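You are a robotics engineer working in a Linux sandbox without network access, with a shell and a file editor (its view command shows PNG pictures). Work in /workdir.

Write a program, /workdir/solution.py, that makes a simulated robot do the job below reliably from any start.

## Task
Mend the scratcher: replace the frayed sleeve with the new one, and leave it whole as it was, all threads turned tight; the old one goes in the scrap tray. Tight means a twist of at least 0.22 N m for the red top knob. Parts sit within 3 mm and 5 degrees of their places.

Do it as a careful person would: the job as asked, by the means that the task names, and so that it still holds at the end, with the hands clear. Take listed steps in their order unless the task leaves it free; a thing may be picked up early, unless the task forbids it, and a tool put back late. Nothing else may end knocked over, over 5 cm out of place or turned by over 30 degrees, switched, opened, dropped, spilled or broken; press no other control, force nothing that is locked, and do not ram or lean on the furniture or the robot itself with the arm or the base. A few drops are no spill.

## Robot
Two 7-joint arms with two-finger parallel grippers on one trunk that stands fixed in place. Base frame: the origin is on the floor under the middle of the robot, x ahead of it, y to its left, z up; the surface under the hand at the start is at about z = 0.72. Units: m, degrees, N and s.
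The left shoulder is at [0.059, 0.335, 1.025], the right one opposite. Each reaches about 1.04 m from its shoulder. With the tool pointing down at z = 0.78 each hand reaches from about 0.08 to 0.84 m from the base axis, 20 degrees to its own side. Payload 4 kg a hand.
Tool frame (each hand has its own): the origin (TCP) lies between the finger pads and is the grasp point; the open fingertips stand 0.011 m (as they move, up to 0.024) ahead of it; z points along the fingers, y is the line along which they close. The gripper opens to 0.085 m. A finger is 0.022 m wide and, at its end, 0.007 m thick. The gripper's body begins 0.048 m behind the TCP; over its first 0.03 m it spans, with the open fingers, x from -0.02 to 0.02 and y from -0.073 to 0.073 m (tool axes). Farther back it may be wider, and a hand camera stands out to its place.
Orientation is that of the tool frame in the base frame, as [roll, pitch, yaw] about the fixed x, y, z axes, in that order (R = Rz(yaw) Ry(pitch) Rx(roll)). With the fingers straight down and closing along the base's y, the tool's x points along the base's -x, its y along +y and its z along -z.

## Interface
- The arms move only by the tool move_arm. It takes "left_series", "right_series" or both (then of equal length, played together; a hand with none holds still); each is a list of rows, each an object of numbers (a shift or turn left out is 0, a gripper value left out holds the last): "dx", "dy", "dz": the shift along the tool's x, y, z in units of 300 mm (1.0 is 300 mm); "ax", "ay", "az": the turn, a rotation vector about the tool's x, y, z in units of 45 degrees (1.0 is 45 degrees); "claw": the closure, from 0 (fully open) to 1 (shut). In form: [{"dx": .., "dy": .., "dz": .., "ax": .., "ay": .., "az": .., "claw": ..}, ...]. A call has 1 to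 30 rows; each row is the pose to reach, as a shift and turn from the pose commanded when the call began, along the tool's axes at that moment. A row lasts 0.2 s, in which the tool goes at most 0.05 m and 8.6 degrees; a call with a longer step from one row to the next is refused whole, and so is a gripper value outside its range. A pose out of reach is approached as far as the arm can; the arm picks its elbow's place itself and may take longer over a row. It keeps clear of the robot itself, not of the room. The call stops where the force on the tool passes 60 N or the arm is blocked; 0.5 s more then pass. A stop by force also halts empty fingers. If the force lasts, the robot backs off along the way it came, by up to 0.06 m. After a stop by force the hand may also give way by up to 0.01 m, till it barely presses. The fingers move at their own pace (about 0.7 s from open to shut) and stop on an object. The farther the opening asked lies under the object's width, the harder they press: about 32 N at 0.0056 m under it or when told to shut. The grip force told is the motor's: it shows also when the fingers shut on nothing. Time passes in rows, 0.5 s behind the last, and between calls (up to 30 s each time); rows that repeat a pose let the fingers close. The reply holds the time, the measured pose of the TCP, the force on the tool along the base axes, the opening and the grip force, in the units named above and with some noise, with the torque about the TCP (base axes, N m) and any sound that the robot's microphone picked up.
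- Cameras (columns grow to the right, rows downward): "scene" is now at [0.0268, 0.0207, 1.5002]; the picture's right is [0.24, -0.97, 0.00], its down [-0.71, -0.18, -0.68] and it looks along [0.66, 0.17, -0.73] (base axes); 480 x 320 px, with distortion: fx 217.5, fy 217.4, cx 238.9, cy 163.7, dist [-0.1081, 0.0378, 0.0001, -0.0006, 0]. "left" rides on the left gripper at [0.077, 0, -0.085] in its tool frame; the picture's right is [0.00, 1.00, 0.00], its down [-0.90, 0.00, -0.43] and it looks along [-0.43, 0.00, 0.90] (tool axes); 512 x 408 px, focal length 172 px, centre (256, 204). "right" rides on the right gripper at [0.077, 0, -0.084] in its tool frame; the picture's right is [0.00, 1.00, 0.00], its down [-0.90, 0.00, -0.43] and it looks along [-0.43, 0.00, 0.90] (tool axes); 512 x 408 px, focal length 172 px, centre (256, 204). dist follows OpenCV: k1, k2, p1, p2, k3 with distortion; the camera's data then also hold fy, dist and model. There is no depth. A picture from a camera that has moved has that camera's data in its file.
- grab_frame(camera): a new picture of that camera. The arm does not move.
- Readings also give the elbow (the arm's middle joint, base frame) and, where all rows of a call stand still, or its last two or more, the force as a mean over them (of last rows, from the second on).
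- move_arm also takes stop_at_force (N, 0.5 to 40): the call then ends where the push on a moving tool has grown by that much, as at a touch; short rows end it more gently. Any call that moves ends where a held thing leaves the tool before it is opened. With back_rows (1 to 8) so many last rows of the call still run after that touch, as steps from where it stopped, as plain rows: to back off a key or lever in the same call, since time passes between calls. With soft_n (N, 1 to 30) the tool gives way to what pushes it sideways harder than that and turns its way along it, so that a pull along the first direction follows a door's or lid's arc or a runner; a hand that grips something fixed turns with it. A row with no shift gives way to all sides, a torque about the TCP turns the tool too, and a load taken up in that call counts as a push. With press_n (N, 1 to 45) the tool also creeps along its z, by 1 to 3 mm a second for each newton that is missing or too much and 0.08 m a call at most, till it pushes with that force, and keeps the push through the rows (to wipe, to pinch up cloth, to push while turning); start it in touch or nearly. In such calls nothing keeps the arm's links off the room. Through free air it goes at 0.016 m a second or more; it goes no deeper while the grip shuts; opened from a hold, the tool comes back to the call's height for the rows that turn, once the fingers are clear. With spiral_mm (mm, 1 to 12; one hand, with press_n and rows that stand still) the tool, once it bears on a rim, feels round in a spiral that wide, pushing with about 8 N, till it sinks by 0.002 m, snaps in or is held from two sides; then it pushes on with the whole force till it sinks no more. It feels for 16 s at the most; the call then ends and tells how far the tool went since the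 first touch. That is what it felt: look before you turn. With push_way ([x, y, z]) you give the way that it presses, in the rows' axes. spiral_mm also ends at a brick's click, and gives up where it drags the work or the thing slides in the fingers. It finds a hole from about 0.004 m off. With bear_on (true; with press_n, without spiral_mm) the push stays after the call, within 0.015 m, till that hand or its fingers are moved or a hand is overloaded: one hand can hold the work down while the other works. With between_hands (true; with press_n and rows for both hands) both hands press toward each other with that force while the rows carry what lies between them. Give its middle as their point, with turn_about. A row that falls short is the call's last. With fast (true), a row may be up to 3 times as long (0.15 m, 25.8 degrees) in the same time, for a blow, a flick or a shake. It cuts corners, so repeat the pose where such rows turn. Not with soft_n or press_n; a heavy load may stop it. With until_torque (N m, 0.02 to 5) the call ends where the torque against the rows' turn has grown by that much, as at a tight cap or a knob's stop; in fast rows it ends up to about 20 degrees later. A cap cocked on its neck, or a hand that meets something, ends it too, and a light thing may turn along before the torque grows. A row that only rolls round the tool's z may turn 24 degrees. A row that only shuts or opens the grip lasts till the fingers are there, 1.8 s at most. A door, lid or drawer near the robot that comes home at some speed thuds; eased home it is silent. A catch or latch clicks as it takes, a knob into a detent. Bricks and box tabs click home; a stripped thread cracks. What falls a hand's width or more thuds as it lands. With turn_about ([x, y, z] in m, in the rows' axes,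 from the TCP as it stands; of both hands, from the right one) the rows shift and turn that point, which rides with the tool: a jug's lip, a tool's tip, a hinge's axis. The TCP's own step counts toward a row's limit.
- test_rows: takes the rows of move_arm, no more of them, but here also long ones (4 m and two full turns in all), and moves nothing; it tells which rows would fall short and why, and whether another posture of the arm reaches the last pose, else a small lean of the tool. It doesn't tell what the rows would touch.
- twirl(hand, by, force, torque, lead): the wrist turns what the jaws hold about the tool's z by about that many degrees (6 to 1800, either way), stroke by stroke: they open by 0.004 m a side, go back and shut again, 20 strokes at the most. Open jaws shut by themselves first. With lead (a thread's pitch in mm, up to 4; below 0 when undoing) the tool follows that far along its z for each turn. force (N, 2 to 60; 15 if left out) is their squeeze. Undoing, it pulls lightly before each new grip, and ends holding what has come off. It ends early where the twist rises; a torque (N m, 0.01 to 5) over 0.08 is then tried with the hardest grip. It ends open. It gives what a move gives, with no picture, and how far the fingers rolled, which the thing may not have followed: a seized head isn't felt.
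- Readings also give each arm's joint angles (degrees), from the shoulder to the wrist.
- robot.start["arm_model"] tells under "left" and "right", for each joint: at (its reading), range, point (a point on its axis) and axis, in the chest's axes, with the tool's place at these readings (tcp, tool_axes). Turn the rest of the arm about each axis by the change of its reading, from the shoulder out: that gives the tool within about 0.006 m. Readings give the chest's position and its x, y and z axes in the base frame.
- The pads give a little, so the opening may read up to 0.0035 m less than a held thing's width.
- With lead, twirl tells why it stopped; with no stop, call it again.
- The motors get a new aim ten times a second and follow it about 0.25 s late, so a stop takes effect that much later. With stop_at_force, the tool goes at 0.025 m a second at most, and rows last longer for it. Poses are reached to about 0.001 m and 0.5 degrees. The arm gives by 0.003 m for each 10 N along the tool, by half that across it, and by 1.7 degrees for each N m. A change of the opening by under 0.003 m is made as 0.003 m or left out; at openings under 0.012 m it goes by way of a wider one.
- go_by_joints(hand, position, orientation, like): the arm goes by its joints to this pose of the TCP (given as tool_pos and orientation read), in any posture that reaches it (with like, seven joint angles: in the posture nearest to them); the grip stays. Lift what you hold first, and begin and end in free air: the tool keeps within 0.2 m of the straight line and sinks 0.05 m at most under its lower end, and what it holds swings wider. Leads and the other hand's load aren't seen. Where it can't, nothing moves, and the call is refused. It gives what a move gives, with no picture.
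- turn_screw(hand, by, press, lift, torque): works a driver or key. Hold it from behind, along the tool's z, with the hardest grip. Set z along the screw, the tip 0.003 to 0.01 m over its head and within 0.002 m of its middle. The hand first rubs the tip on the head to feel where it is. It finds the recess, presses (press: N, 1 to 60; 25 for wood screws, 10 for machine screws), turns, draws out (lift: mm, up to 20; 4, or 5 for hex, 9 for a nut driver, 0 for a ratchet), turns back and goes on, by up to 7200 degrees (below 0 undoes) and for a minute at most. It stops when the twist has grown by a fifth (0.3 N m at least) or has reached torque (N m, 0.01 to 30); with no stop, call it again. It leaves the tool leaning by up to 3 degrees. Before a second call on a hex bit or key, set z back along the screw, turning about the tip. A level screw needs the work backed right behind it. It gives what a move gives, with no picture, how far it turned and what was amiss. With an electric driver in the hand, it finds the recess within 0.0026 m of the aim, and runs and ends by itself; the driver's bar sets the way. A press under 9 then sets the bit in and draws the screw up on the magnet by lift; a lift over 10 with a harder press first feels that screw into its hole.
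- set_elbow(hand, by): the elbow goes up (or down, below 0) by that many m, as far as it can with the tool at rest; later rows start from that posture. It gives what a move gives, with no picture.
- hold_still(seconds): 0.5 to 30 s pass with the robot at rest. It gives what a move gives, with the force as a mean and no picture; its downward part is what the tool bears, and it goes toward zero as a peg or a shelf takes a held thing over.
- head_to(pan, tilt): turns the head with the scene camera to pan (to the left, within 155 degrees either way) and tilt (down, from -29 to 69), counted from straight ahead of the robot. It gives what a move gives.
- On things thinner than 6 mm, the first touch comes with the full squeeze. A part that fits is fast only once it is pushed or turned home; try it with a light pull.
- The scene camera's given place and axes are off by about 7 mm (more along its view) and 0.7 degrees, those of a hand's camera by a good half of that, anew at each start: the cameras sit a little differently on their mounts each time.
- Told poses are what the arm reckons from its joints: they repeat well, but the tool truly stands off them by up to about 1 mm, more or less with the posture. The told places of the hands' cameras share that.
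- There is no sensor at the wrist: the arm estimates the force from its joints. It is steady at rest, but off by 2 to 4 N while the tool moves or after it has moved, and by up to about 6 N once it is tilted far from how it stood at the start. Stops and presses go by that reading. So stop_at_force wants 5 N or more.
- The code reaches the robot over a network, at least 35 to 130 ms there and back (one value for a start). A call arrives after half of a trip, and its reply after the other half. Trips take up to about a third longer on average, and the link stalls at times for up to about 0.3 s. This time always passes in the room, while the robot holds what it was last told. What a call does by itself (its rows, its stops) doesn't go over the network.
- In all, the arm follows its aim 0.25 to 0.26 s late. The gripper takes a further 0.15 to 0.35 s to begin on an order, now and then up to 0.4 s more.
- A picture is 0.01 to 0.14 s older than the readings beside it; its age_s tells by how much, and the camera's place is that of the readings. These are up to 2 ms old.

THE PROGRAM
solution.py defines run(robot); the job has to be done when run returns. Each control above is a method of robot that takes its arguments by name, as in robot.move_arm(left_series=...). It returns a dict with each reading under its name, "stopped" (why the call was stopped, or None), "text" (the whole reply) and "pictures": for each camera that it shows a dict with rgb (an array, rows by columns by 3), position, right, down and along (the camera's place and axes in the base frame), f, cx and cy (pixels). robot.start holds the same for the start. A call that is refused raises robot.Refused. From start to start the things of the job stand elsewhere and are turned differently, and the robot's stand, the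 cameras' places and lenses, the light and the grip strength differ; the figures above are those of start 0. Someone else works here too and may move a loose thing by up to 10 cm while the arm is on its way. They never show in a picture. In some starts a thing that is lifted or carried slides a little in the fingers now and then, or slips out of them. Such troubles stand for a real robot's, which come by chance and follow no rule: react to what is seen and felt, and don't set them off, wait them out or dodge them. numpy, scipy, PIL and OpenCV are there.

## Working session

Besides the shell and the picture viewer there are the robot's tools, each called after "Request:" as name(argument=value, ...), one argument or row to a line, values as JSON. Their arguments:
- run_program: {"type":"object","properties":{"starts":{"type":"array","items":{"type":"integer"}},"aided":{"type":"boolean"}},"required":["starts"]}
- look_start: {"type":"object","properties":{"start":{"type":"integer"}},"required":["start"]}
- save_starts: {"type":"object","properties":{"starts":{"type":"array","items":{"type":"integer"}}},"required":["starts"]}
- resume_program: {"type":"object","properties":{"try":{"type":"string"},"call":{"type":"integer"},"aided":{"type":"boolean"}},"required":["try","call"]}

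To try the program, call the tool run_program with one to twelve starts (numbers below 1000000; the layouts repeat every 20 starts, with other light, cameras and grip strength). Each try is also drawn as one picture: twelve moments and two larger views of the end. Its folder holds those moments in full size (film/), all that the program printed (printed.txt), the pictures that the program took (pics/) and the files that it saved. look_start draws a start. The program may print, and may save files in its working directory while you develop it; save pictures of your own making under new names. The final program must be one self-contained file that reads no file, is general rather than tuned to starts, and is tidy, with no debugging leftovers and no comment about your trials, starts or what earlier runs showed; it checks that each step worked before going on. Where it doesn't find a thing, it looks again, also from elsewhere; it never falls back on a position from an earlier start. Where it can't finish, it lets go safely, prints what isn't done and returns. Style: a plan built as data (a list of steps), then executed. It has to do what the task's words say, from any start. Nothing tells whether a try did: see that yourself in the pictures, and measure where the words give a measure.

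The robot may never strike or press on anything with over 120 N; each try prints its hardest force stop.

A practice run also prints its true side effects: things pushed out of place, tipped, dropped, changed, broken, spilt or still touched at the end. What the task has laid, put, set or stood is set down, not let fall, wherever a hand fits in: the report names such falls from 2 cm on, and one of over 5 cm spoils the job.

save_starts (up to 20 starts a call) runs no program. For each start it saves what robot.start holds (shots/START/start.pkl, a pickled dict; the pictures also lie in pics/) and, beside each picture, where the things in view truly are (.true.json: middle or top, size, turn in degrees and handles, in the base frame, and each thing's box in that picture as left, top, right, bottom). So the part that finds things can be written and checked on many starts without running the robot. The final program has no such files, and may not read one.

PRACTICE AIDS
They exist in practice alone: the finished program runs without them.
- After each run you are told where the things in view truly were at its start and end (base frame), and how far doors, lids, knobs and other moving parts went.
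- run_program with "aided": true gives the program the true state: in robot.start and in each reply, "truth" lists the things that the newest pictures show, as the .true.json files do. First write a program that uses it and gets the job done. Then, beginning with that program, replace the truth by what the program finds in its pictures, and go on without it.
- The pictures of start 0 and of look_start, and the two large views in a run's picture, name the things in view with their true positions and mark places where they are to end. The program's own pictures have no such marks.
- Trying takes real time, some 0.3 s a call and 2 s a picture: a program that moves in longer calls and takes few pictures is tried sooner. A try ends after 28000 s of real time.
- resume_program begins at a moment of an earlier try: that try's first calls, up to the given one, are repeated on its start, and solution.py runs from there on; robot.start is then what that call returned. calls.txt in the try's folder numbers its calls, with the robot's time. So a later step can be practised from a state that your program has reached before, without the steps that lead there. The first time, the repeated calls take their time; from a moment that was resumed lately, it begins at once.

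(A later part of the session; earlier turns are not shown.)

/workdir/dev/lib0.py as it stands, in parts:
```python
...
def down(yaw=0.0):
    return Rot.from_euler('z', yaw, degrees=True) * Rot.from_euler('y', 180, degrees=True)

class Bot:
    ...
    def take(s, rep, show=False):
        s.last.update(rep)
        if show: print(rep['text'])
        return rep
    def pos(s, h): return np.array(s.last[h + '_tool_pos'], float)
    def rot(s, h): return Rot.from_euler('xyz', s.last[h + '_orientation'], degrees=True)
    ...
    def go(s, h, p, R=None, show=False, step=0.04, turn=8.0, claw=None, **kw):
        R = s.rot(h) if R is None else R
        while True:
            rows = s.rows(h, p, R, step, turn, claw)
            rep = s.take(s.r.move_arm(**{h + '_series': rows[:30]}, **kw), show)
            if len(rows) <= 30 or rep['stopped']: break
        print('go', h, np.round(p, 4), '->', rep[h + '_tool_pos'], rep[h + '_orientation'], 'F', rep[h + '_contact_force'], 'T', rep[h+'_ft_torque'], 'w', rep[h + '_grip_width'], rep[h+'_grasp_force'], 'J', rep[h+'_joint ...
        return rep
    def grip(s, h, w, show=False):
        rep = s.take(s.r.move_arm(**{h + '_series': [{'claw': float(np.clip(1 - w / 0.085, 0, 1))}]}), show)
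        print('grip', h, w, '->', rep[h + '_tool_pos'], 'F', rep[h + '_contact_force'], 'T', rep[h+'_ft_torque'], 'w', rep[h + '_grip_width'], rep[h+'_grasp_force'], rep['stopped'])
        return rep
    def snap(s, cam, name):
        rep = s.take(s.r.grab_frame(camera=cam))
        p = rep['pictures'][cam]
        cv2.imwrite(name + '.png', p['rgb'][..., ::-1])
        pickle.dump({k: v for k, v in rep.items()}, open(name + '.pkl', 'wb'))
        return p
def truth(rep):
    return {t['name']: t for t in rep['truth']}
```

```bash
cd /workdir; python3 -c "
import cv2,numpy as np
d='runs/004_start0/'
ims=[cv2.imread(d+n+'.png')[::-1,::-1] for n in ['top3','held','side0']]
z=cv2.resize(ims[2][60:196,171:341],(512,408),interpolation=cv2.INTER_CUBIC)
ims.append(z)
cv2.imwrite('pics/a.png',cv2.resize(np.vstack([np.hstack(ims[:2]),np.hstack(ims[2:])]),None,fx=1.3,fy=1.3,interpolation=cv2.INTER_CUBIC))
"
```

```text
(no output)
```

View /workdir/pics/a.png

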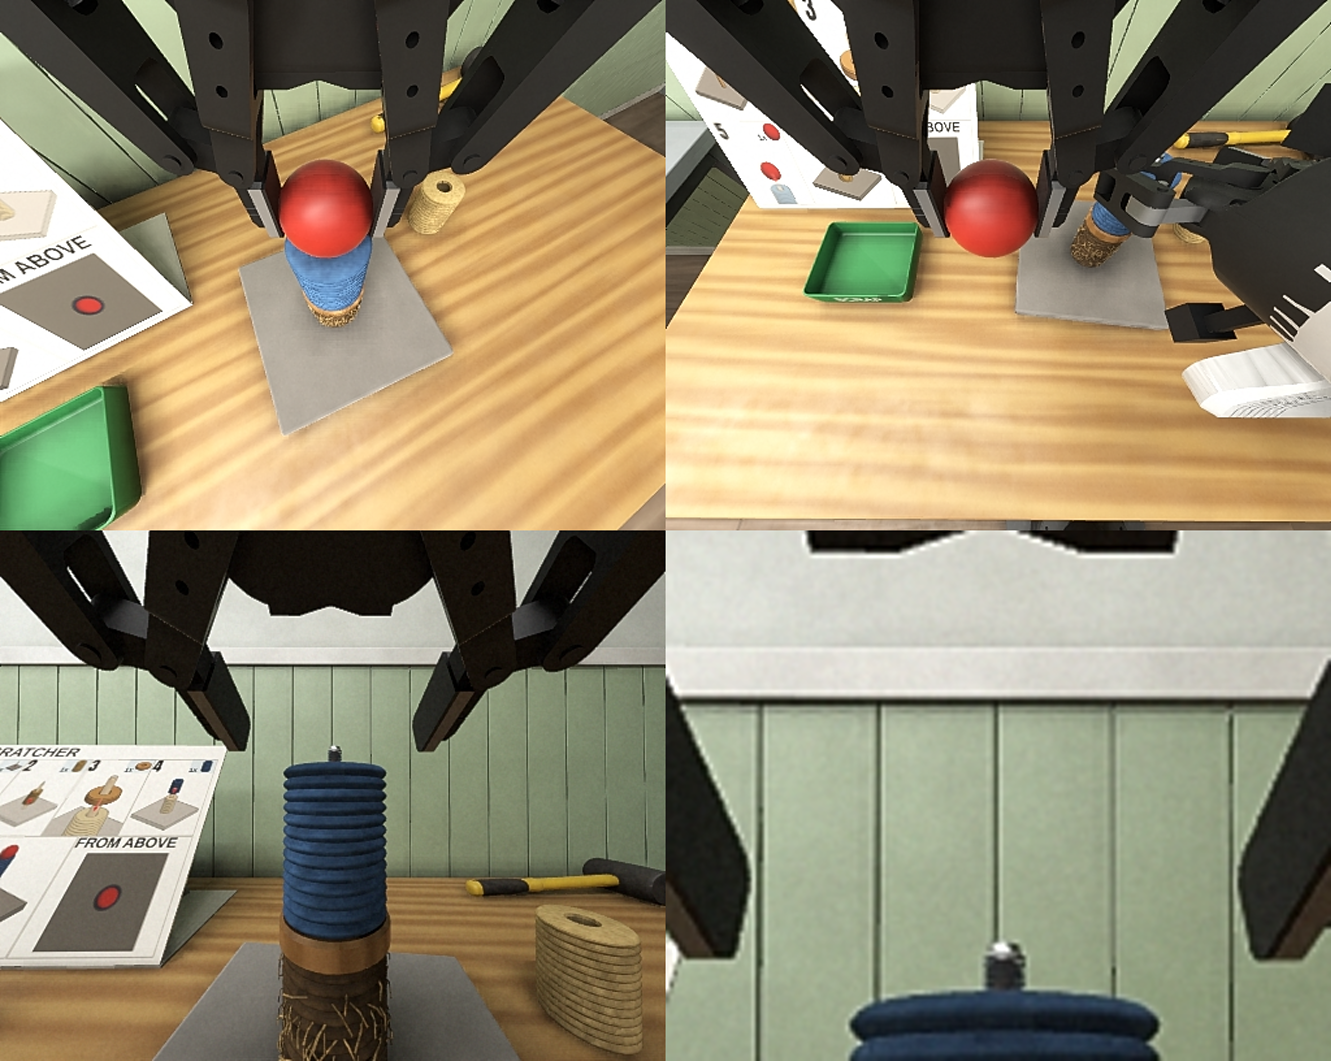

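```bash
cd /workdir/dev && cat >> lib0.py <<'EOF'

SH = {'left': np.array([0.06, 0.335]), 'right': np.array([0.06, -0.335])}
def ori(az, tilt, roll=180):
    return Rot.from_euler('ZYZ', [az, 180 - tilt, roll], degrees=True)
def azim(h, p):
    v = np.array(p[:2]) - SH[h]; d = np.linalg.norm(v)
    sw = np.interp(d, [0.36, 0.5, 0.6, 0.7, 0.8, 0.9], [85, 55, 45, 40, 35, 25])
    return np.degrees(np.arctan2(v[1], v[0])) + (-sw if h == 'left' else sw)
def brief(rep, h):
    extra = [l for l in rep['text'].split('\n') if not l.startswith(('right_', 'left_', 'chest', 'head', 'time'))]
    return f"t {rep['time']} p {rep[h+'_tool_pos']} o {rep[h+'_orientation']} F {rep[h+'_contact_force']} T {rep[h+'_ft_torque']} w {rep[h+'_grip_width']} g {rep[h+'_grasp_force']} J7 {rep[h+'_joint angles'][6]} {extra}"
def roll(b, h, deg, dz=0.0, step=24.0, **kw):
    n = int(np.ceil(abs(deg) / step))
    rows = [{'az': deg * i / n / 45, 'dz': dz * i / n / 0.3} for i in range(1, n + 1)]
    rep = b.take(b.r.move_arm(**{h + '_series': rows}, **kw))
    print('roll', round(deg), brief(rep, h))
    return rep
def shift(b, h, d, step=0.03, **kw):
    v = b.rot(h).inv().apply(d); n = int(np.ceil(np.linalg.norm(d) / step))
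    rows = [dict(zip(('dx', 'dy', 'dz'), map(float, v * i / n / 0.3))) for i in range(1, n + 1)]
    rep = b.take(b.r.move_arm(**{h + '_series': rows}, **kw))
    print('shift', np.round(d, 4), brief(rep, h))
    return rep
def tr(b, names, cam='scene', name='tmp'):
    b.snap(cam, name)
    for t in b.last['truth']:
        if any(n in t['name'] for n in names): print('     ', t['name'], t['centre'], t['yaw'], t['tilt'], t['foot_top_z'])
EOF
cat > e4.py <<'EOF'
def run(robot):
    b = Bot(robot); h = 'left'
    T = truth(robot.start)
    c = np.array(T['scratcher base']['centre'][:2])
    b.go('right', [0.4, -0.35, 1.1], down(0))
    b.go(h, [c[0], c[1], 1.0], down(0))
    b.go(h, [c[0], c[1], 0.935], down(0), claw=0.25)
    for k in range(10):
        b.go(h, [c[0], c[1], 0.935 + 0.00104 * min(k, 7)], down(0))
        b.grip(h, 0.04)
        roll(b, h, -300)
        if k >= 5:
            shift(b, h, [0, 0, 0.002]); b.take(robot.hold_still(seconds=0.5)); print(brief(b.last, h))
            tr(b, ['knob', 'base'], h, f'pull{k}')
            shift(b, h, [0, 0, -0.002])
        if k == 8: break
        b.grip(h, 0.060)
        roll(b, h, 300)
    shift(b, h, [0, 0, 0.025])
    tr(b, ['knob'], h, 'lifted')
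    roll(b, h, 120)
    b.go(h, [0.45, 0.28, 0.96], ori(0, 0))
    b.go(h, [0.45, 0.28, 0.76], ori(0, 0))
    tr(b, ['knob'], h, 'over')
    shift(b, h, [0, 0, -0.025], step=0.003, stop_at_force=6)
    b.grip(h, 0.07)
    tr(b, ['knob'], h, 'set')
    b.go(h, [0.45, 0.28, 1.0], ori(0, 0))
EOF
cat lib0.py e4.py > ../solution.py
```

```text
(no output)
```

Request:
run_program(
  starts=[0],
  aided=true,
)

```text
start 0: the program ran to its end; ended at 156 s after 72 calls; force stops 0; side effects: none; picture: runs/005_start0/film.png
truly, at the start (base frame, m): scratcher base middle [0.654, 0.107, 0.822], turned -96.0 degrees; new sleeve middle [0.711, -0.093, 0.759], turned 14.0 degrees; wooden collar middle [0.654, 0.107, 0.827], turned -96.0 degrees; blue sleeve middle [0.654, 0.107, 0.873], turned -96.0 degrees; red top knob middle [0.654, 0.107, 0.932], turned -96.0 degrees; frayed sleeve middle [0.654, 0.107, 0.781], turned -96.0 degrees; claw scrap top [0.64, 0.46, 0.724], turned -90.0 degrees
truly, at the end (base frame, m): scratcher base middle [0.654, 0.107, 0.822], turned -96.0 degrees; new sleeve middle [0.711, -0.093, 0.759], turned 14.0 degrees; wooden collar middle [0.654, 0.107, 0.827], turned -96.0 degrees; blue sleeve middle [0.654, 0.107, 0.873], turned -96.0 degrees; red top knob middle [0.355, 0.059, 0.74], turned 75.0 degrees; frayed sleeve middle [0.654, 0.107, 0.781], turned -96.0 degrees; claw scrap top [0.64, 0.46, 0.724], turned -90.0 degrees; scrap tray middle [0.64, 0.46, 0.737], turned -90.0 degrees
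122.9 ["left joints allow a turn about the tool's z of: [320.0, -60.0]"]
shift [0.    0.    0.002] t 140.6 p [0.654, 0.1075, 0.9436] o [179.8, -0.3, 120.4] F [1.4, 5.0, 1.2] T [-0.5, 0.27, -0.07] w 0.0461 g 30.5 J7 -123.0 ["left joints allow a turn about the tool's z of: [320.0, -60.0]"]
t 141.7 p [0.654, 0.1075, 0.9437] o [179.8, -0.3, 120.4] F [1.4, 5.0, 1.2] T [-0.5, 0.26, -0.07] w 0.0461 g 31.1 J7 -123.0 []
      scratcher base [0.654, 0.107, 0.822] -96.0 0 [0.72, 0.924]
      red top knob [0.654, 0.106, 0.941] 76.0 0 [0.921, 0.961]
shift [ 0.     0.    -0.002] t 142.6 p [0.6542, 0.1075, 0.9421] o [179.8, -0.3, 120.4] F [1.6, 4.6, 2.5] T [-0.43, 0.29, -0.09] w 0.0461 g 30.2 J7 -122.9 ["left joints allow a turn about the tool's z of: [320.0, -60.0]"]
shift [0.    0.    0.025] t 143.6 p [0.6538, 0.1066, 0.9671] o [179.9, -0.1, 120.2] F [1.2, 2.1, 1.5] T [-0.45, 0.12, 0.07] w 0.0461 g 31.4 J7 -123.9 ["left joints allow a turn about the tool's z of: [320.0, -50.0]"]
      red top knob [0.654, 0.105, 0.965] 76.0 0 [0.945, 0.984]
roll 120 t 146.0 p [0.6542, 0.1068, 0.9671] o [-179.7, -0.3, 0.2] F [1.2, 0.4, -0.3] T [-0.31, 0.19, 0.03] w 0.0461 g 30.9 J7 -33.1 ["left joints allow a turn about the tool's z of: [220.0, -150.0]"]
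go left [0.45 0.28 0.96] -> [0.4501, 0.2814, 0.96] [179.9, 0.1, 0.2] F [2.4, -1.7, 1.7] T [0.19, 0.28, 0.1] w 0.0403 0.2 J [-25.1, 22.6, -43.6, 102.3, 17.3, 62.2, -24.6] stopped in row 7 (left hand): the held thing left the tool; the commanded pose is now the measured one t 148.1
go left [0.45 0.28 0.76] -> [0.4495, 0.2797, 0.7596] [179.9, 0.2, 0.1] F [0.6, 1.5, 1.2] T [-0.26, 0.0, 0.15] w 0.04 0.1 J [-11.4, 42.1, -26.5, 116.0, 36.0, 30.3, -41.2] None t 149.9
      red top knob [0.355, 0.059, 0.74] 75.0 150 [0.709, 0.771]
shift [ 0.     0.    -0.025] t 152.3 p [0.4496, 0.2797, 0.7427] o [179.9, 0.1, 0.1] F [2.0, 1.4, 2.1] T [-0.28, 0.18, 0.08] w 0.0403 g 0.1 J7 -42.7 ["left joints allow a turn about the tool's z of: [250.0, -230.0]", "stopped in row 8 (left hand): the force on the tool changed by as much as was asked; the commanded pose now lies on the row's line, as far along as the tool got"]
grip left 0.07 -> [0.4496, 0.2797, 0.7427] F [2.0, 1.4, 2.1] T [-0.28, 0.18, 0.08] w 0.0704 0.1 None
      red top knob [0.355, 0.059, 0.74] 75.0 150 [0.709, 0.771]
go left [0.45 0.28 1.  ] -> [0.4495, 0.2795, 1.0008] [180.0, -0.1, 0.1] F [1.5, 0.0, 0.0] T [0.0, 0.1, 0.04] w 0.0704 0.0 J [-25.2, 19.2, -43.2, 97.8, 14.1, 68.4, -21.8] None t 155.9
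```

```bash
cd /workdir; cut -c1-230 runs/005_start0/printed.txt | grep -v '^go' | head -48
```

```text
grip left 0.04 -> [0.654, 0.1068, 0.9362] F [-0.1, 2.1, 4.2] T [-0.23, -0.21, 0.13] w 0.0474 31.1 None
roll -300 t 14.1 p [0.6543, 0.1076, 0.9366] o [179.8, 0.1, 120.3] F [-1.2, 1.6, 4.1] T [-0.18, -0.4, 0.07] w 0.0474 g 30.3 J7 -118.3 ["left joints allow a turn about the tool's z of: [320.0, -60.0]"]
grip left 0.06 -> [0.6543, 0.1076, 0.9355] F [-0.2, 1.7, 1.6] T [-0.41, -0.13, 0.07] w 0.0602 0.0 None
roll 300 t 20.6 p [0.6541, 0.1073, 0.9357] o [-179.7, 0.1, -179.9] F [1.5, 1.7, 1.4] T [-0.36, 0.07, 0.08] w 0.0602 g 0.0 J7 136.5 ["left joints allow a turn about the tool's z of: [40.0, -340.0]"]
grip left 0.04 -> [0.6538, 0.1067, 0.9357] F [-0.9, 1.7, 1.1] T [-0.39, -0.19, 0.11] w 0.0474 31.1 None
roll -300 t 28.7 p [0.654, 0.1077, 0.9367] o [179.8, -0.2, 120.1] F [2.5, 3.5, 5.0] T [-0.22, 0.08, 0.07] w 0.0474 g 30.6 J7 -121.4 ["left joints allow a turn about the tool's z of: [320.0, -60.0]"]
grip left 0.06 -> [0.6544, 0.1068, 0.9355] F [0.4, 0.9, 3.3] T [-0.29, -0.06, 0.08] w 0.0602 0.0 None
roll 300 t 35.2 p [0.6541, 0.107, 0.9361] o [179.9, -0.1, 179.9] F [2.2, 1.0, 0.1] T [-0.13, 0.28, -0.02] w 0.0602 g 0.2 J7 138.5 ["left joints allow a turn about the tool's z of: [40.0, -340.0]"]
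grip left 0.04 -> [0.6541, 0.1067, 0.937] F [2.0, 1.0, 1.2] T [-0.12, 0.3, 0.01] w 0.0474 31.4 None
roll -300 t 43.2 p [0.6543, 0.1074, 0.9375] o [179.8, -0.1, 120.2] F [0.6, 2.7, 2.1] T [-0.16, -0.24, 0.1] w 0.0467 g 31.0 J7 -118.3 ["left joints allow a turn about the tool's z of: [320.0, -60.0]"]
grip left 0.06 -> [0.6539, 0.1069, 0.9363] F [0.1, 0.9, 1.0] T [-0.14, -0.16, 0.14] w 0.0608 0.1 None
roll 300 t 49.7 p [0.6541, 0.1072, 0.9363] o [-179.9, 0.1, -179.9] F [1.2, 1.9, 1.5] T [-0.39, 0.23, -0.05] w 0.0608 g 0.1 J7 136.6 ["left joints allow a turn about the tool's z of: [40.0, -340.0]"]
grip left 0.04 -> [0.6541, 0.1067, 0.9387] F [1.8, 2.3, 3.0] T [-0.41, 0.28, -0.03] w 0.0474 31.5 None
roll -300 t 57.8 p [0.6544, 0.1075, 0.9396] o [179.7, -0.3, 120.2] F [2.4, 3.2, 1.9] T [-0.26, 0.15, -0.06] w 0.0467 g 30.4 J7 -121.0 ["left joints allow a turn about the tool's z of: [320.0, -60.0]"]
grip left 0.06 -> [0.6535, 0.1062, 0.9382] F [1.3, 1.1, 2.7] T [-0.22, 0.15, 0.0] w 0.0605 0.1 None
roll 300 t 64.3 p [0.6543, 0.1072, 0.9382] o [179.9, -0.2, -180.0] F [0.6, 2.6, 0.6] T [-0.49, -0.02, -0.03] w 0.0605 g 0.1 J7 137.7 ["left joints allow a turn about the tool's z of: [40.0, -340.0]"]
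grip left 0.04 -> [0.6534, 0.1069, 0.9394] F [0.1, 3.7, 0.5] T [-0.61, -0.08, -0.05] w 0.0467 31.2 None
roll -300 t 72.4 p [0.6541, 0.1077, 0.9405] o [179.7, 0.1, 120.3] F [2.4, 2.7, 1.5] T [0.04, 0.01, 0.11] w 0.0464 g 29.5 J7 -118.1 ["left joints allow a turn about the tool's z of: [320.0, -60.0]"]
grip left 0.06 -> [0.6534, 0.1063, 0.9392] F [0.9, 0.5, 1.1] T [-0.08, 0.14, 0.12] w 0.0602 0.1 None
roll 300 t 78.9 p [0.6536, 0.1064, 0.9403] o [-179.8, 0.2, 179.8] F [-1.0, 1.7, 0.8] T [-0.42, -0.24, 0.08] w 0.0602 g 0.0 J7 137.6 ["left joints allow a turn about the tool's z of: [40.0, -340.0]"]
grip left 0.04 -> [0.6538, 0.1066, 0.94] F [1.0, 0.6, 2.1] T [-0.25, 0.1, 0.06] w 0.0464 30.7 None
roll -300 t 87.2 p [0.6542, 0.1078, 0.9408] o [179.7, -0.1, 120.3] F [1.8, 3.8, 3.1] T [-0.39, -0.03, 0.05] w 0.0464 g 31.2 J7 -122.5 ["left joints allow a turn about the tool's z of: [320.0, -60.0]"]
shift [0.    0.    0.002] t 88.0 p [0.6542, 0.1079, 0.9408] o [179.7, -0.1, 120.2] F [0.1, 4.4, 1.7] T [-0.38, -0.11, 0.06] w 0.0464 g 31.0 J7 -122.5 ["left joints allow a turn about the tool's z of: [320.0, -60.0]"]
t 89.2 p [0.6543, 0.1078, 0.9408] o [179.7, -0.4, 120.3] F [0.8, 4.5, -0.5] T [-0.32, -0.14, 0.0] w 0.0464 g 30.7 J7 -122.8 []
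      scratcher base [0.654, 0.107, 0.822] -96.0 0 [0.72, 0.924]
      red top knob [0.654, 0.107, 0.938] -103.0 0 [0.918, 0.957]
shift [ 0.     0.    -0.002] t 90.1 p [0.6543, 0.1078, 0.9408] o [179.8, -0.4, 120.3] F [0.3, 5.0, 1.9] T [-0.3, -0.12, 0.04] w 0.0464 g 30.3 J7 -122.8 ["left joints allow a turn about the tool's z of: [320.0, -60.0]"]
grip left 0.06 -> [0.6536, 0.1066, 0.9393] F [1.1, 2.5, 1.9] T [-0.48, 0.03, 0.05] w 0.0602 0.1 None
roll 300 t 96.7 p [0.6543, 0.1074, 0.9393] o [179.8, 0.1, -179.8] F [0.8, 0.5, 1.4] T [-0.18, 0.06, 0.13] w 0.0602 g 0.0 J7 139.1 ["left joints allow a turn about the tool's z of: [40.0, -340.0]"]
grip left 0.04 -> [0.6532, 0.1066, 0.9417] F [0.9, 1.0, 1.8] T [-0.22, 0.07, 0.13] w 0.0464 31.4 None
roll -300 t 104.7 p [0.654, 0.1083, 0.9426] o [179.9, 0.1, 120.4] F [2.5, 3.9, 3.0] T [-0.3, -0.01, 0.1] w 0.0461 g 31.1 J7 -120.0 ["left joints allow a turn about the tool's z of: [320.0, -60.0]"]
shift [0.    0.    0.002] t 105.6 p [0.654, 0.1083, 0.9426] o [179.9, 0.1, 120.4] F [3.7, 3.9, -0.3] T [-0.31, -0.05, 0.1] w 0.0461 g 31.1 J7 -120.0 ["left joints allow a turn about the tool's z of: [320.0, -60.0]"]
t 106.7 p [0.654, 0.1083, 0.9426] o [179.9, 0.1, 120.4] F [3.8, 3.9, -0.4] T [-0.32, -0.04, 0.1] w 0.0461 g 31.1 J7 -120.0 []
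      scratcher base [0.654, 0.107, 0.822] -96.0 0 [0.72, 0.924]
      red top knob [0.654, 0.107, 0.939] -163.0 0 [0.919, 0.958]
shift [ 0.     0.    -0.002] t 107.7 p [0.654, 0.1083, 0.9426] o [179.9, 0.1, 120.4] F [3.4, 4.0, 2.2] T [-0.3, 0.01, 0.11] w 0.0461 g 30.7 J7 -120.0 ["left joints allow a turn about the tool's z of: [320.0, -60.0]"]
grip left 0.06 -> [0.6533, 0.107, 0.9414] F [1.5, 0.5, 1.1] T [-0.23, 0.08, 0.01] w 0.0602 0.1 None
roll 300 t 114.3 p [0.6538, 0.1069, 0.9414] o [179.9, -0.3, 179.8] F [0.7, 0.1, 0.9] T [-0.1, 0.07, 0.14] w 0.0602 g 0.1 J7 139.9 ["left joints allow a turn about the tool's z of: [40.0, -340.0]"]
grip left 0.04 -> [0.654, 0.1066, 0.9427] F [1.7, 0.9, 5.0] T [-0.22, 0.17, 0.03] w 0.0461 30.8 None
roll -300 t 122.2 p [0.6542, 0.1073, 0.9428] o [179.8, -0.2, 120.4] F [-0.6, 2.7, 4.3] T [-0.07, -0.07, 0.02] w 0.0461 g 31.2 J7 -120.4 ["left joints allow a turn about the tool's z of: [320.0, -60.0]"]
shift [0.    0.    0.002] t 123.0 p [0.6543, 0.1074, 0.9429] o [179.9, 0.0, 120.4] F [-0.8, 3.1, 2.3] T [-0.07, -0.08, 0.01] w 0.0461 g 30.5 J7 -120.3 ["left joints allow a turn about the tool's z of: [320.0, -60.0]"]
t 124.1 p [0.6543, 0.1074, 0.9429] o [-180.0, 0.0, 120.4] F [-0.7, 3.1, 2.1] T [-0.05, -0.09, 0.01] w 0.0461 g 31.0 J7 -120.3 []
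      scratcher base [0.654, 0.107, 0.822] -96.0 0 [0.72, 0.924]
      red top knob [0.654, 0.106, 0.939] 136.0 0 [0.919, 0.959]
shift [ 0.     0.    -0.002] t 125.0 p [0.6543, 0.1074, 0.9429] o [179.9, 0.0, 120.4] F [-1.0, 3.1, 4.7] T [-0.02, -0.04, 0.01] w 0.0461 g 30.9 J7 -120.3 ["left joints allow a turn about the tool's z of: [320.0, -60.0]"]
grip left 0.06 -> [0.6536, 0.1065, 0.9421] F [0.0, -0.4, 2.5] T [0.01, -0.06, -0.03] w 0.0602 0.0 None
roll 300 t 131.7 p [0.6537, 0.1069, 0.9425] o [-179.8, 0.1, -179.9] F [-1.2, 1.2, 1.8] T [-0.12, -0.18, 0.06] w 0.0602 g 0.1 J7 140.0 ["left joints allow a turn about the tool's z of: [40.0, -340.0]"]
grip left 0.04 -> [0.6539, 0.1069, 0.942] F [-0.7, 0.6, 2.8] T [-0.08, -0.09, 0.11] w 0.0461 30.7 None
```

```bash
cd /workdir; tail -22 runs/005_start0/calls.txt | tr '\n' ';'; python3 -c "
import cv2,numpy as np
d='runs/005_start0/'
ims=[cv2.imread(d+n+'.png') for n in ['pull8','lifted','over','set']]
cv2.imwrite('pics/a.png',np.vstack([np.hstack(ims[:2]),np.hstack(ims[2:])]))
"
```

```text
51 124.1 s hold_still;52 124.2 s grab_frame;53 125.0 s move_arm;54 126.4 s move_arm;55 131.7 s move_arm;56 132.5 s move_arm;57 134.3 s move_arm;58 139.8 s move_arm;59 140.6 s move_arm;60 141.7 s hold_still;61 141.8 s grab_frame;62 142.6 s move_arm;63 143.6 s move_arm;64 143.7 s grab_frame;65 146.0 s move_arm;66 148.1 s move_arm;67 149.9 s move_arm;68 150.0 s grab_frame;69 152.3 s move_arm;70 153.7 s move_arm;71 153.8 s grab_frame;72 155.9 s move_arm;
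```

View /workdir/pics/a.png

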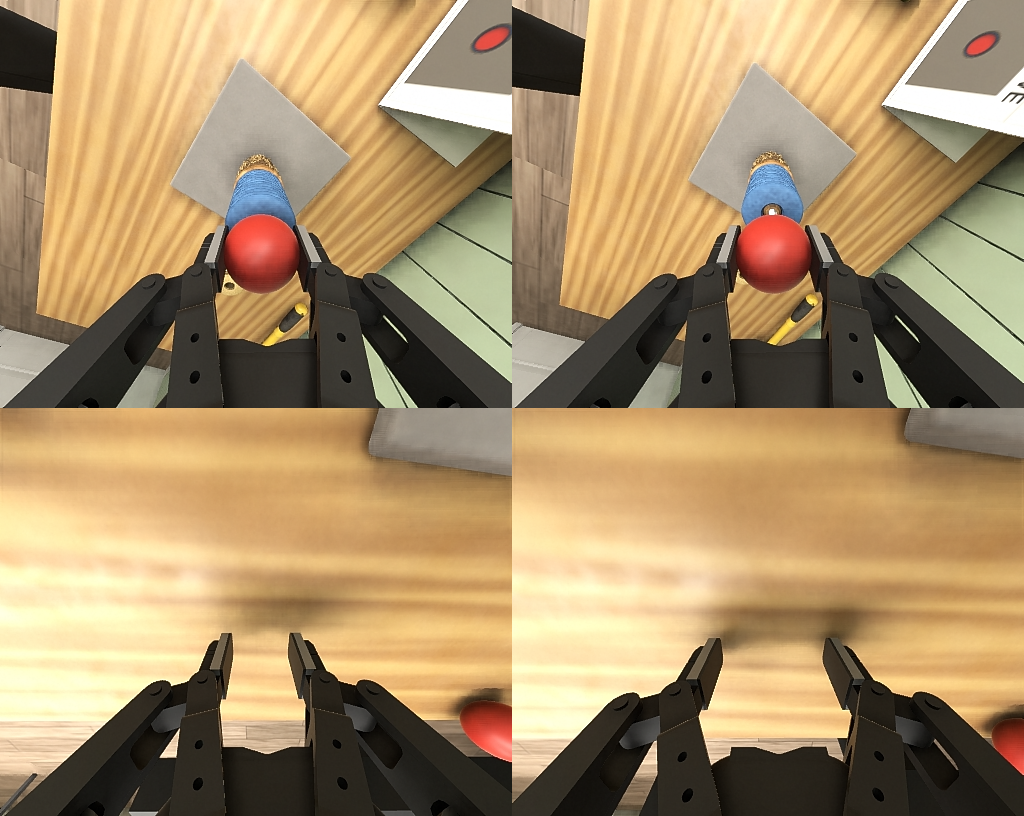

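```bash
cd /workdir/dev && cat > e5.py <<'EOF'
def kn(b, h='left'):
    for t in b.last.get('truth', []):
        if 'knob' in t['name']: print('      knob', t['centre'], t['yaw'], t['tilt'], 'rel', np.round(np.array(t['centre']) - b.pos(h), 4), list(b.last['pictures']))
def run(robot):
    b = Bot(robot); h = 'left'
    kn(b)
    b.take(robot.hold_still(seconds=10)); print(brief(b.last, h)); kn(b)
    P = [[0.62, 0.14, 0.96], [0.58, 0.2, 0.96], [0.55, 0.28, 0.96], [0.55, 0.28, 0.88], [0.55, 0.28, 0.80], [0.55,0.28,0.76], [0.45, 0.28, 0.76], [0.45, 0.18, 0.76], [0.45, 0.28, 0.76], [0.5, 0.3, 0.80], [0.45, 0.28, 0.86], [0.5, 0.3, 0.96]]
    for p in P + P[3:]:
        r = b.go(h, p, step=0.02); kn(b)
        if r['stopped']:
            print(r['text'])
            for i in range(4): b.take(robot.hold_still(seconds=0.5)); tr(b, ['knob'])
            break
EOF
cat lib0.py e5.py > ../solution.py
```

```text
(no output)
```

Request:
resume_program(
  try="005_start0",
  call=65,
  aided=true,
)

```text
start 0: the program ran to its end; ended at 166 s after 12 calls; force stops 0; side effects: none; picture: runs/006_start0/film.png
truly, at the start (base frame, m): scratcher base middle [0.654, 0.107, 0.822], turned -96.0 degrees; new sleeve middle [0.711, -0.093, 0.759], turned 14.0 degrees; wooden collar middle [0.654, 0.107, 0.827], turned -96.0 degrees; blue sleeve middle [0.654, 0.107, 0.873], turned -96.0 degrees; red top knob middle [0.654, 0.107, 0.932], turned -96.0 degrees; frayed sleeve middle [0.654, 0.107, 0.781], turned -96.0 degrees; claw scrap top [0.64, 0.46, 0.724], turned -90.0 degrees
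truly, at the end (base frame, m): scratcher base middle [0.654, 0.107, 0.822], turned -96.0 degrees; new sleeve middle [0.711, -0.093, 0.759], turned 14.0 degrees; wooden collar middle [0.654, 0.107, 0.827], turned -96.0 degrees; blue sleeve middle [0.654, 0.107, 0.873], turned -96.0 degrees; red top knob middle [0.537, 0.324, 0.74], turned 50.0 degrees; frayed sleeve middle [0.654, 0.107, 0.781], turned -96.0 degrees; claw scrap top [0.64, 0.46, 0.724], turned -90.0 degrees; scrap tray middle [0.64, 0.46, 0.737], turned -90.0 degrees; leaflet middle [0.855, 0.496, 0.853], turned -89.0 degrees
      knob [0.652, 0.107, 0.964] -44.0 1 rel [-0.0024  0.0003 -0.003 ] []
t 156.6 p [0.6541, 0.1068, 0.9669] o [-179.7, -0.2, 0.4] F [1.5, 0.3, -0.2] T [-0.26, 0.19, 0.0] w 0.0461 g 30.4 J7 -33.3 []
      knob [0.652, 0.107, 0.964] -44.0 1 rel [-0.0021  0.0002 -0.0029] []
go left [0.62 0.14 0.96] -> [0.6198, 0.1409, 0.9609] [-179.8, -0.3, 0.4] F [0.9, 0.7, -0.2] T [-0.16, 0.06, 0.04] w 0.0461 30.9 J [3.2, 46.9, -36.5, 59.0, 26.4, 81.2, -34.7] None t 157.8
      knob [0.618, 0.141, 0.958] -44.0 1 rel [-0.0018  0.0001 -0.0029] []
go left [0.58 0.2  0.96] -> [0.5801, 0.1997, 0.9599] [-179.9, 0.0, 0.3] F [0.3, 0.7, 2.2] T [-0.24, 0.04, 0.02] w 0.0461 30.4 J [-5.8, 39.9, -37.7, 73.2, 24.1, 74.7, -32.0] None t 159.2
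      knob [0.578, 0.199, 0.957] -44.0 0 rel [-0.0021 -0.0007 -0.0029] []
go left [0.55 0.28 0.96] -> [0.5508, 0.2801, 0.9599] [-180.0, -0.1, 0.3] F [1.0, 0.5, 2.4] T [-0.24, -0.01, -0.05] w 0.04 0.0 J [-17.8, 34.7, -39.6, 83.2, 22.7, 70.1, -24.8] stopped in row 5 (left hand): the held thing left the tool; the commanded pose is now the measured one t 161.2
      knob [0.541, 0.317, 0.753] 47.0 170 rel [-0.0098  0.0369 -0.2069] []
time: 161.2
left_tool_pos: [0.5508, 0.2801, 0.9599]
left_orientation: [-180.0, -0.1, 0.3]
left_contact_force: [1.0, 0.5, 2.4]
left_ft_torque: [-0.24, -0.01, -0.05]
left_grip_width: 0.04
left_grasp_force: 0.0
left_joint angles: [-17.8, 34.7, -39.6, 83.2, 22.7, 70.1, -24.8]
left_elbow: [0.283, 0.4091, 1.373]
right_tool_pos: [0.3998, -0.3496, 1.1]
right_orientation: [179.9, 0.1, 180.0]
right_contact_force: [1.7, -0.6, -0.7]
right_ft_torque: [0.0, 0.5, -0.19]
right_grip_width: 0.0851
right_grasp_force: 0.0
right_joint angles: [-53.7, 8.8, -58.0, 91.3, 7.5, 83.9, 175.2]
right_elbow: [0.0879, -0.383, 1.4409]
left joints allow a turn about the tool's z of: [230.0, -220.0]
chest position: [-0.0, -0.0, 1.0248]
chest axes: [[1.0, 0.0, 0.0], [0.0, 1.0, 0.0], [0.0, 0.0, 1.0]]
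head pan, tilt: [14.0, 46.9]
heard: thud
stopped in row 5 (left hand): the held thing left the tool; the commanded pose is now the measured one
      red top knob [0.537, 0.324, 0.74] 50.0 150 [0.709, 0.771]
      red top knob [0.537, 0.324, 0.74] 50.0 150 [0.709, 0.771]
      red top knob [0.537, 0.324, 0.74] 50.0 150 [0.709, 0.771]
      red top knob [0.537, 0.324, 0.74] 50.0 150 [0.709, 0.771]
```

```bash
cd /workdir; cut -c1-250 runs/006_start0/printed.txt | sed 's/J \[.*\] //' | head -60
```

```text
      knob [0.652, 0.107, 0.964] -44.0 1 rel [-0.0024  0.0003 -0.003 ] []
t 156.6 p [0.6541, 0.1068, 0.9669] o [-179.7, -0.2, 0.4] F [1.5, 0.3, -0.2] T [-0.26, 0.19, 0.0] w 0.0461 g 30.4 J7 -33.3 []
      knob [0.652, 0.107, 0.964] -44.0 1 rel [-0.0021  0.0002 -0.0029] []
go left [0.62 0.14 0.96] -> [0.6198, 0.1409, 0.9609] [-179.8, -0.3, 0.4] F [0.9, 0.7, -0.2] T [-0.16, 0.06, 0.04] w 0.0461 30.9 None t 157.8
      knob [0.618, 0.141, 0.958] -44.0 1 rel [-0.0018  0.0001 -0.0029] []
go left [0.58 0.2  0.96] -> [0.5801, 0.1997, 0.9599] [-179.9, 0.0, 0.3] F [0.3, 0.7, 2.2] T [-0.24, 0.04, 0.02] w 0.0461 30.4 None t 159.2
      knob [0.578, 0.199, 0.957] -44.0 0 rel [-0.0021 -0.0007 -0.0029] []
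go left [0.55 0.28 0.96] -> [0.5508, 0.2801, 0.9599] [-180.0, -0.1, 0.3] F [1.0, 0.5, 2.4] T [-0.24, -0.01, -0.05] w 0.04 0.0 stopped in row 5 (left hand): the held thing left the tool; the commanded po
      knob [0.541, 0.317, 0.753] 47.0 170 rel [-0.0098  0.0369 -0.2069] []
time: 161.2
left_tool_pos: [0.5508, 0.2801, 0.9599]
left_orientation: [-180.0, -0.1, 0.3]
left_contact_force: [1.0, 0.5, 2.4]
left_ft_torque: [-0.24, -0.01, -0.05]
left_grip_width: 0.04
left_grasp_force: 0.0
left_joint angles: [-17.8, 34.7, -39.6, 83.2, 22.7, 70.1, -24.8]
left_elbow: [0.283, 0.4091, 1.373]
right_tool_pos: [0.3998, -0.3496, 1.1]
right_orientation: [179.9, 0.1, 180.0]
right_contact_force: [1.7, -0.6, -0.7]
right_ft_torque: [0.0, 0.5, -0.19]
right_grip_width: 0.0851
right_grasp_force: 0.0
right_joint angles: [-53.7, 8.8, -58.0, 91.3, 7.5, 83.9, 175.2]
right_elbow: [0.0879, -0.383, 1.4409]
left joints allow a turn about the tool's z of: [230.0, -220.0]
chest position: [-0.0, -0.0, 1.0248]
chest axes: [[1.0, 0.0, 0.0], [0.0, 1.0, 0.0], [0.0, 0.0, 1.0]]
head pan, tilt: [14.0, 46.9]
heard: thud
stopped in row 5 (left hand): the held thing left the tool; the commanded pose is now the measured one
      red top knob [0.537, 0.324, 0.74] 50.0 150 [0.709, 0.771]
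      red top knob [0.537, 0.324, 0.74] 50.0 150 [0.709, 0.771]
      red top knob [0.537, 0.324, 0.74] 50.0 150 [0.709, 0.771]
      red top knob [0.537, 0.324, 0.74] 50.0 150 [0.709, 0.771]
```

```bash
cd /workdir/dev && cat > e5.py <<'EOF'
def kn(b, h='left'):
    for t in b.last.get('truth', []):
        if 'knob' in t['name']: print('      knob', t['centre'], t['yaw'], t['tilt'], 'rel', np.round(np.array(t['centre']) - b.pos(h), 4))
def run(robot):
    b = Bot(robot); h = 'left'
    P = [[0.61, 0.15, 0.96], [0.59, 0.17, 0.96],[0.59, 0.17, 0.92], [0.59, 0.17, 0.88], [0.59, 0.17, 0.84], [0.59, 0.17, 0.80], [0.55, 0.22, 0.80], [0.53,0.26,0.77], [0.45, 0.28, 0.77], [0.45, 0.18, 0.77], [0.45, 0.28, 0.77], [0.5, 0.3, 0.80], [0.45, 0.28, 0.86], [0.5, 0.3, 0.96]]
    for p in P:
        r = b.go(h, p, step=0.02); kn(b)
        if r['stopped']:
            for i in range(3): b.take(robot.hold_still(seconds=0.5)); kn(b)
            break
EOF
sed -i "s/'J', rep\[h+'_joint angles'\], //" lib0.py
cat lib0.py e5.py > ../solution.py
```

```text
(no output)
```

Request:
resume_program(
  try="005_start0",
  call=65,
  aided=true,
)

```text
start 0: the program ran to its end; ended at 165 s after 14 calls; force stops 0; side effects: claw knob is still touched; picture: runs/007_start0/film.png
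truly, at the start (base frame, m): scratcher base middle [0.654, 0.107, 0.822], turned -96.0 degrees; new sleeve middle [0.711, -0.093, 0.759], turned 14.0 degrees; wooden collar middle [0.654, 0.107, 0.827], turned -96.0 degrees; blue sleeve middle [0.654, 0.107, 0.873], turned -96.0 degrees; red top knob middle [0.654, 0.107, 0.932], turned -96.0 degrees; frayed sleeve middle [0.654, 0.107, 0.781], turned -96.0 degrees; claw scrap top [0.64, 0.46, 0.724], turned -90.0 degrees
truly, at the end (base frame, m): scratcher base middle [0.654, 0.107, 0.822], turned -96.0 degrees; new sleeve middle [0.711, -0.093, 0.759], turned 14.0 degrees; wooden collar middle [0.654, 0.107, 0.827], turned -96.0 degrees; blue sleeve middle [0.654, 0.107, 0.873], turned -96.0 degrees; red top knob middle [0.499, 0.3, 0.957], turned -44.0 degrees; frayed sleeve middle [0.654, 0.107, 0.781], turned -96.0 degrees; claw scrap top [0.64, 0.46, 0.724], turned -90.0 degrees; scrap tray middle [0.64, 0.46, 0.737], turned -90.0 degrees; leaflet middle [0.855, 0.496, 0.853], turned -89.0 degrees
o left [0.59 0.17 0.92] -> [0.5907, 0.1694, 0.919] [-179.7, -0.2, 0.3] F [0.7, 1.5, 2.4] T [-0.38, -0.1, 0.0] w 0.0461 30.4 None t 149.4
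      knob [0.588, 0.169, 0.916] -44.0 1 rel [-0.0027 -0.0004 -0.003 ]
go left [0.59 0.17 0.88] -> [0.5899, 0.1698, 0.881] [-179.7, -0.2, 0.4] F [1.5, 1.2, 2.5] T [-0.3, 0.13, 0.04] w 0.0461 30.7 None t 150.4
      knob [0.588, 0.17, 0.878] -44.0 1 rel [-0.0019  0.0002 -0.003 ]
go left [0.59 0.17 0.84] -> [0.5897, 0.1698, 0.839] [-179.7, -0.2, 0.3] F [2.2, 1.7, 2.8] T [-0.35, 0.28, 0.17] w 0.0461 30.7 None t 151.6
      knob [0.587, 0.17, 0.836] -44.0 1 rel [-0.0027  0.0002 -0.003 ]
go left [0.59 0.17 0.8 ] -> [0.5902, 0.1697, 0.8005] [-179.7, -0.2, 0.4] F [1.2, 1.2, 2.5] T [-0.28, 0.0, -0.08] w 0.0461 30.8 None t 152.6
      knob [0.588, 0.17, 0.798] -44.0 1 rel [-0.0022  0.0003 -0.0025]
go left [0.55 0.22 0.8 ] -> [0.5501, 0.2206, 0.801] [-179.9, 0.1, 0.3] F [3.3, 1.0, 1.3] T [-0.25, 0.28, -0.02] w 0.0461 31.3 None t 154.1
      knob [0.548, 0.221, 0.798] -44.0 1 rel [-0.0021  0.0004 -0.003 ]
go left [0.53 0.26 0.77] -> [0.5301, 0.26, 0.7692] [-179.9, 0.1, 0.4] F [0.9, 0.9, 2.3] T [-0.19, 0.11, 0.02] w 0.0461 30.7 None t 155.3
      knob [0.528, 0.26, 0.766] -44.0 0 rel [-0.0021  0.     -0.0032]
go left [0.45 0.28 0.77] -> [0.45, 0.2806, 0.7702] [-179.9, 0.1, 0.3] F [1.2, 1.0, 1.1] T [-0.2, -0.03, 0.08] w 0.0461 30.4 None t 156.9
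      knob [0.448, 0.281, 0.767] -44.0 1 rel [-0.002   0.0004 -0.0032]
go left [0.45 0.18 0.77] -> [0.4496, 0.1793, 0.769] [-179.8, 0.2, 0.3] F [0.8, 3.9, 1.3] T [-0.72, 0.13, 0.04] w 0.0461 30.9 None t 158.7
      knob [0.447, 0.18, 0.766] -44.0 1 rel [-0.0026  0.0007 -0.003 ]
go left [0.45 0.28 0.77] -> [0.451, 0.2806, 0.7709] [-179.9, 0.1, 0.3] F [1.0, -0.2, 2.2] T [0.02, 0.01, 0.09] w 0.0461 30.8 None t 160.5
      knob [0.449, 0.281, 0.768] -44.0 1 rel [-0.002   0.0004 -0.0029]
go left [0.5 0.3 0.8] -> [0.4995, 0.3001, 0.8001] [-179.9, 0.1, 0.2] F [0.8, -0.6, 1.4] T [0.03, 0.08, 0.09] w 0.0461 30.2 None t 161.9
      knob [0.497, 0.3, 0.797] -44.0 0 rel [-0.0025 -0.0001 -0.0031]
go left [0.45 0.28 0.86] -> [0.4493, 0.2801, 0.8603] [-179.8, 0.0, 0.2] F [-0.5, 0.2, 2.1] T [-0.07, -0.12, 0.1] w 0.0461 30.7 None t 163.5
      knob [0.447, 0.28, 0.857] -44.0 0 rel [-0.0023 -0.0001 -0.0033]
go left [0.5  0.3  0.96] -> [0.5011, 0.3003, 0.9597] [-179.9, 0.0, 0.3] F [0.2, 2.4, 0.5] T [-0.45, 0.09, 0.07] w 0.0461 31.1 None t 165.4
      knob [0.499, 0.3, 0.957] -44.0 0 rel [-0.0021 -0.0003 -0.0027]
```

```bash
cd /workdir/dev && cat >> lib0.py <<'EOF'
def tt(b, *names):
    for t in b.last.get('truth', []):
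        if any(n in t['name'] for n in names): print('     ', t['name'], t['centre'], t['yaw'], t['tilt'], t['foot_top_z'])
def fine(b, h, p, R):
    b.go(h, p, R); return b.go(h, p, R)
def uv(az): return np.array([np.cos(np.radians(az)), np.sin(np.radians(az)), 0])
EOF
cat > e6.py <<'EOF'
def run(robot):
    b = Bot(robot); h = 'left'; c = np.array([0.654, 0.107, 0]); Z = np.array([0, 0, 1.0])
    for p in [[0.60, 0.16, 0.96], [0.59, 0.17, 0.80], [0.45, 0.33, 0.76]]: b.go(h, p)
    shift(b, h, [0, 0, -0.025], step=0.003, stop_at_force=6)
    b.grip(h, 0.07); tt(b, 'knob')
    b.go(h, [0.45, 0.33, 1.0], ori(0, 0))
    az = azim(h, c); R = ori(az, 60); u = uv(az)
    for name, top, bot, spot, ahead in [('blue', 0.912, 0.834, [0.44, 0.12, 0], 0), ('collar', 0.834, 0.82, [0.47, -0.05, 0], 0.006), ('frayed', 0.82, 0.742, [0.64, 0.46, 0.004], 0)]:
        spot = np.array(spot)
        zg = top - 0.02 if name != 'collar' else bot + 0.021
        b.go(h, c - 0.08 * u + Z * 1.0, R, claw=0)
        b.snap(h, name + '_far')
        b.go(h, c - 0.06 * u + Z * (zg + 0.01), R)
        b.snap(h, name + '_pre')
        fine(b, h, c - ahead * u + Z * zg, R)
        b.snap(h, name + '_at')
        b.grip(h, 0.045); tt(b, name, 'base')
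        shift(b, h, Z * (0.934 - bot), stop_at_force=None) if False else shift(b, h, Z * (0.934 - bot))
        b.snap(h, name + '_up'); tt(b, name, 'base')
        a2 = azim(h, spot); R2 = ori(a2, 60)
        v = (spot - c) * [1, 1, 0]; v /= np.linalg.norm(v)
        b.go(h, b.pos(h) + 0.07 * v)
        b.go(h, c + 0.10 * v + Z * (0.80 + zg - bot))
        b.go(h, spot - ahead * uv(a2) + Z * (0.78 + zg - bot), R2)
        b.go(h, spot - ahead * uv(a2) + Z * (0.728 + zg - bot), R2)
        shift(b, h, -Z * 0.015, step=0.003, stop_at_force=6)
        b.grip(h, 0.085); tt(b, name)
        b.snap(h, name + '_set')
        shift(b, h, Z * 0.06)
        b.snap(h, name + '_set2')
        shift(b, h, Z * 0.12)
    b.go(h, c - 0.03 * u + Z * 0.93, R)
    b.snap(h, 'post0')
    b.go(h, c - 0.0 * u + Z * 0.90, R)
    b.snap(h, 'post1')
    b.go(h, c - 0.08 * u + Z * 0.95, R)
    b.snap('scene', 'scene')
EOF
cat lib0.py e6.py > ../solution.py
```

```text
(no output)
```

Request:
resume_program(
  try="005_start0",
  call=65,
  aided=true,
)

```text
start 0: the program ran to its end; ended at 229 s after 72 calls; force stops 0; side effects: none; picture: runs/008_start0/film.png
truly, at the start (base frame, m): scratcher base middle [0.654, 0.107, 0.822], turned -96.0 degrees; new sleeve middle [0.711, -0.093, 0.759], turned 14.0 degrees; wooden collar middle [0.654, 0.107, 0.827], turned -96.0 degrees; blue sleeve middle [0.654, 0.107, 0.873], turned -96.0 degrees; red top knob middle [0.654, 0.107, 0.932], turned -96.0 degrees; frayed sleeve middle [0.654, 0.107, 0.781], turned -96.0 degrees; claw scrap top [0.64, 0.46, 0.724], turned -90.0 degrees
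truly, at the end (base frame, m): scratcher base middle [0.726, 0.063, 0.822], turned -95.0 degrees; new sleeve middle [0.711, -0.093, 0.759], turned 14.0 degrees; wooden collar middle [0.47, -0.051, 0.727], turned -121.0 degrees; blue sleeve middle [0.437, 0.124, 0.759], turned -131.0 degrees; red top knob middle [0.448, 0.331, 0.74], turned -44.0 degrees; frayed sleeve middle [0.641, 0.457, 0.763], turned -67.0 degrees; claw scrap top [0.64, 0.46, 0.724], turned -90.0 degrees; scrap tray middle [0.64, 0.46, 0.737], turned -90.0 degrees; leaflet middle [0.855, 0.496, 0.853], turned -89.0 degrees
 0.0557 29.3 None
      scratcher base [0.654, 0.107, 0.822] -96.0 0 [0.72, 0.924]
      frayed sleeve [0.653, 0.106, 0.781] -97.0 0 [0.742, 0.82]
shift [0.    0.    0.192] t 210.7 p [0.6535, 0.1085, 0.9931] o [180.0, -59.9, -63.9] F [5.7, -0.5, -0.2] T [0.03, 0.48, -0.54] w 0.0557 g 29.2 J7 47.3 ["left joints allow a turn about the tool's z of: [170.0, -290.0]"]
      scratcher base [0.654, 0.107, 0.822] -96.0 0 [0.72, 0.924]
      frayed sleeve [0.653, 0.107, 0.973] -97.0 0 [0.934, 1.012]
go left [0.6507 0.1784 0.9931] -> [0.6514, 0.179, 0.9927] [180.0, -60.0, -64.0] F [4.1, -1.1, -1.0] T [0.03, 0.22, -0.3] w 0.0557 30.2 None t 211.9
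go left [0.65   0.2069 0.858 ] -> [0.6501, 0.2056, 0.8568] [179.9, -60.1, -64.0] F [4.6, -0.3, 1.2] T [0.09, 0.39, -0.39] w 0.0557 29.3 None t 213.4
go left [0.64  0.46  0.842] -> [0.6398, 0.4591, 0.8429] [-179.9, -60.0, -33.4] F [4.2, 2.3, 1.6] T [-0.08, 0.48, -0.33] w 0.0557 29.7 None t 216.2
go left [0.64 0.46 0.79] -> [0.6401, 0.4588, 0.7894] [-180.0, -60.0, -33.3] F [3.9, 0.9, 1.1] T [-0.05, 0.43, -0.2] w 0.0557 29.7 None t 217.4
shift [-0.    -0.    -0.015] t 219.0 p [0.6406, 0.4591, 0.7825] o [180.0, -60.0, -33.8] F [4.6, 3.2, 3.6] T [-0.08, 0.6, -0.41] w 0.0557 g 29.7 J7 62.1 ["left joints allow a turn about the tool's z of: [150.0, -330.0]", "stopped in row 5 (left hand): the force on the tool changed by as much as was asked; the commanded pose now lies on the row's line, as far along as the tool got"]
grip left 0.085 -> [0.6391, 0.461, 0.7828] F [4.3, 2.9, 4.2] T [0.01, 0.68, -0.38] w 0.0851 0.0 None
      frayed sleeve [0.641, 0.457, 0.763] -67.0 0 [0.724, 0.802]
shift [0.   0.   0.06] t 222.1 p [0.6394, 0.46, 0.8434] o [-179.9, -59.9, -33.9] F [2.0, 2.3, 1.6] T [-0.24, 0.31, -0.39] w 0.0851 g 0.0 J7 58.4 ["left joints allow a turn about the tool's z of: [160.0, -320.0]"]
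shift [0.   0.   0.12] t 223.6 p [0.64, 0.4606, 0.9633] o [179.9, -59.8, -33.5] F [5.5, 2.8, -0.2] T [-0.25, 0.27, -0.55] w 0.0851 g 0.1 J7 52.1 ["left joints allow a turn about the tool's z of: [160.0, -300.0]"]
go left [0.6409 0.134  0.93  ] -> [0.6399, 0.1331, 0.9294] [179.7, -60.2, -64.3] F [4.9, 0.3, -1.6] T [-0.28, 0.26, -0.48] w 0.0851 0.1 None t 226.2
go left [0.654 0.107 0.9  ] -> [0.6554, 0.1083, 0.9005] [180.0, -60.2, -63.8] F [4.1, 0.8, 0.0] T [-0.16, 0.37, -0.42] w 0.0851 0.2 None t 227.4
go left [0.6192 0.179  0.95  ] -> [0.6184, 0.1788, 0.9501] [-179.6, -59.6, -64.4] F [5.2, -0.9, 1.0] T [0.1, 0.46, -0.4] w 0.0851 0.1 None t 228.9
```

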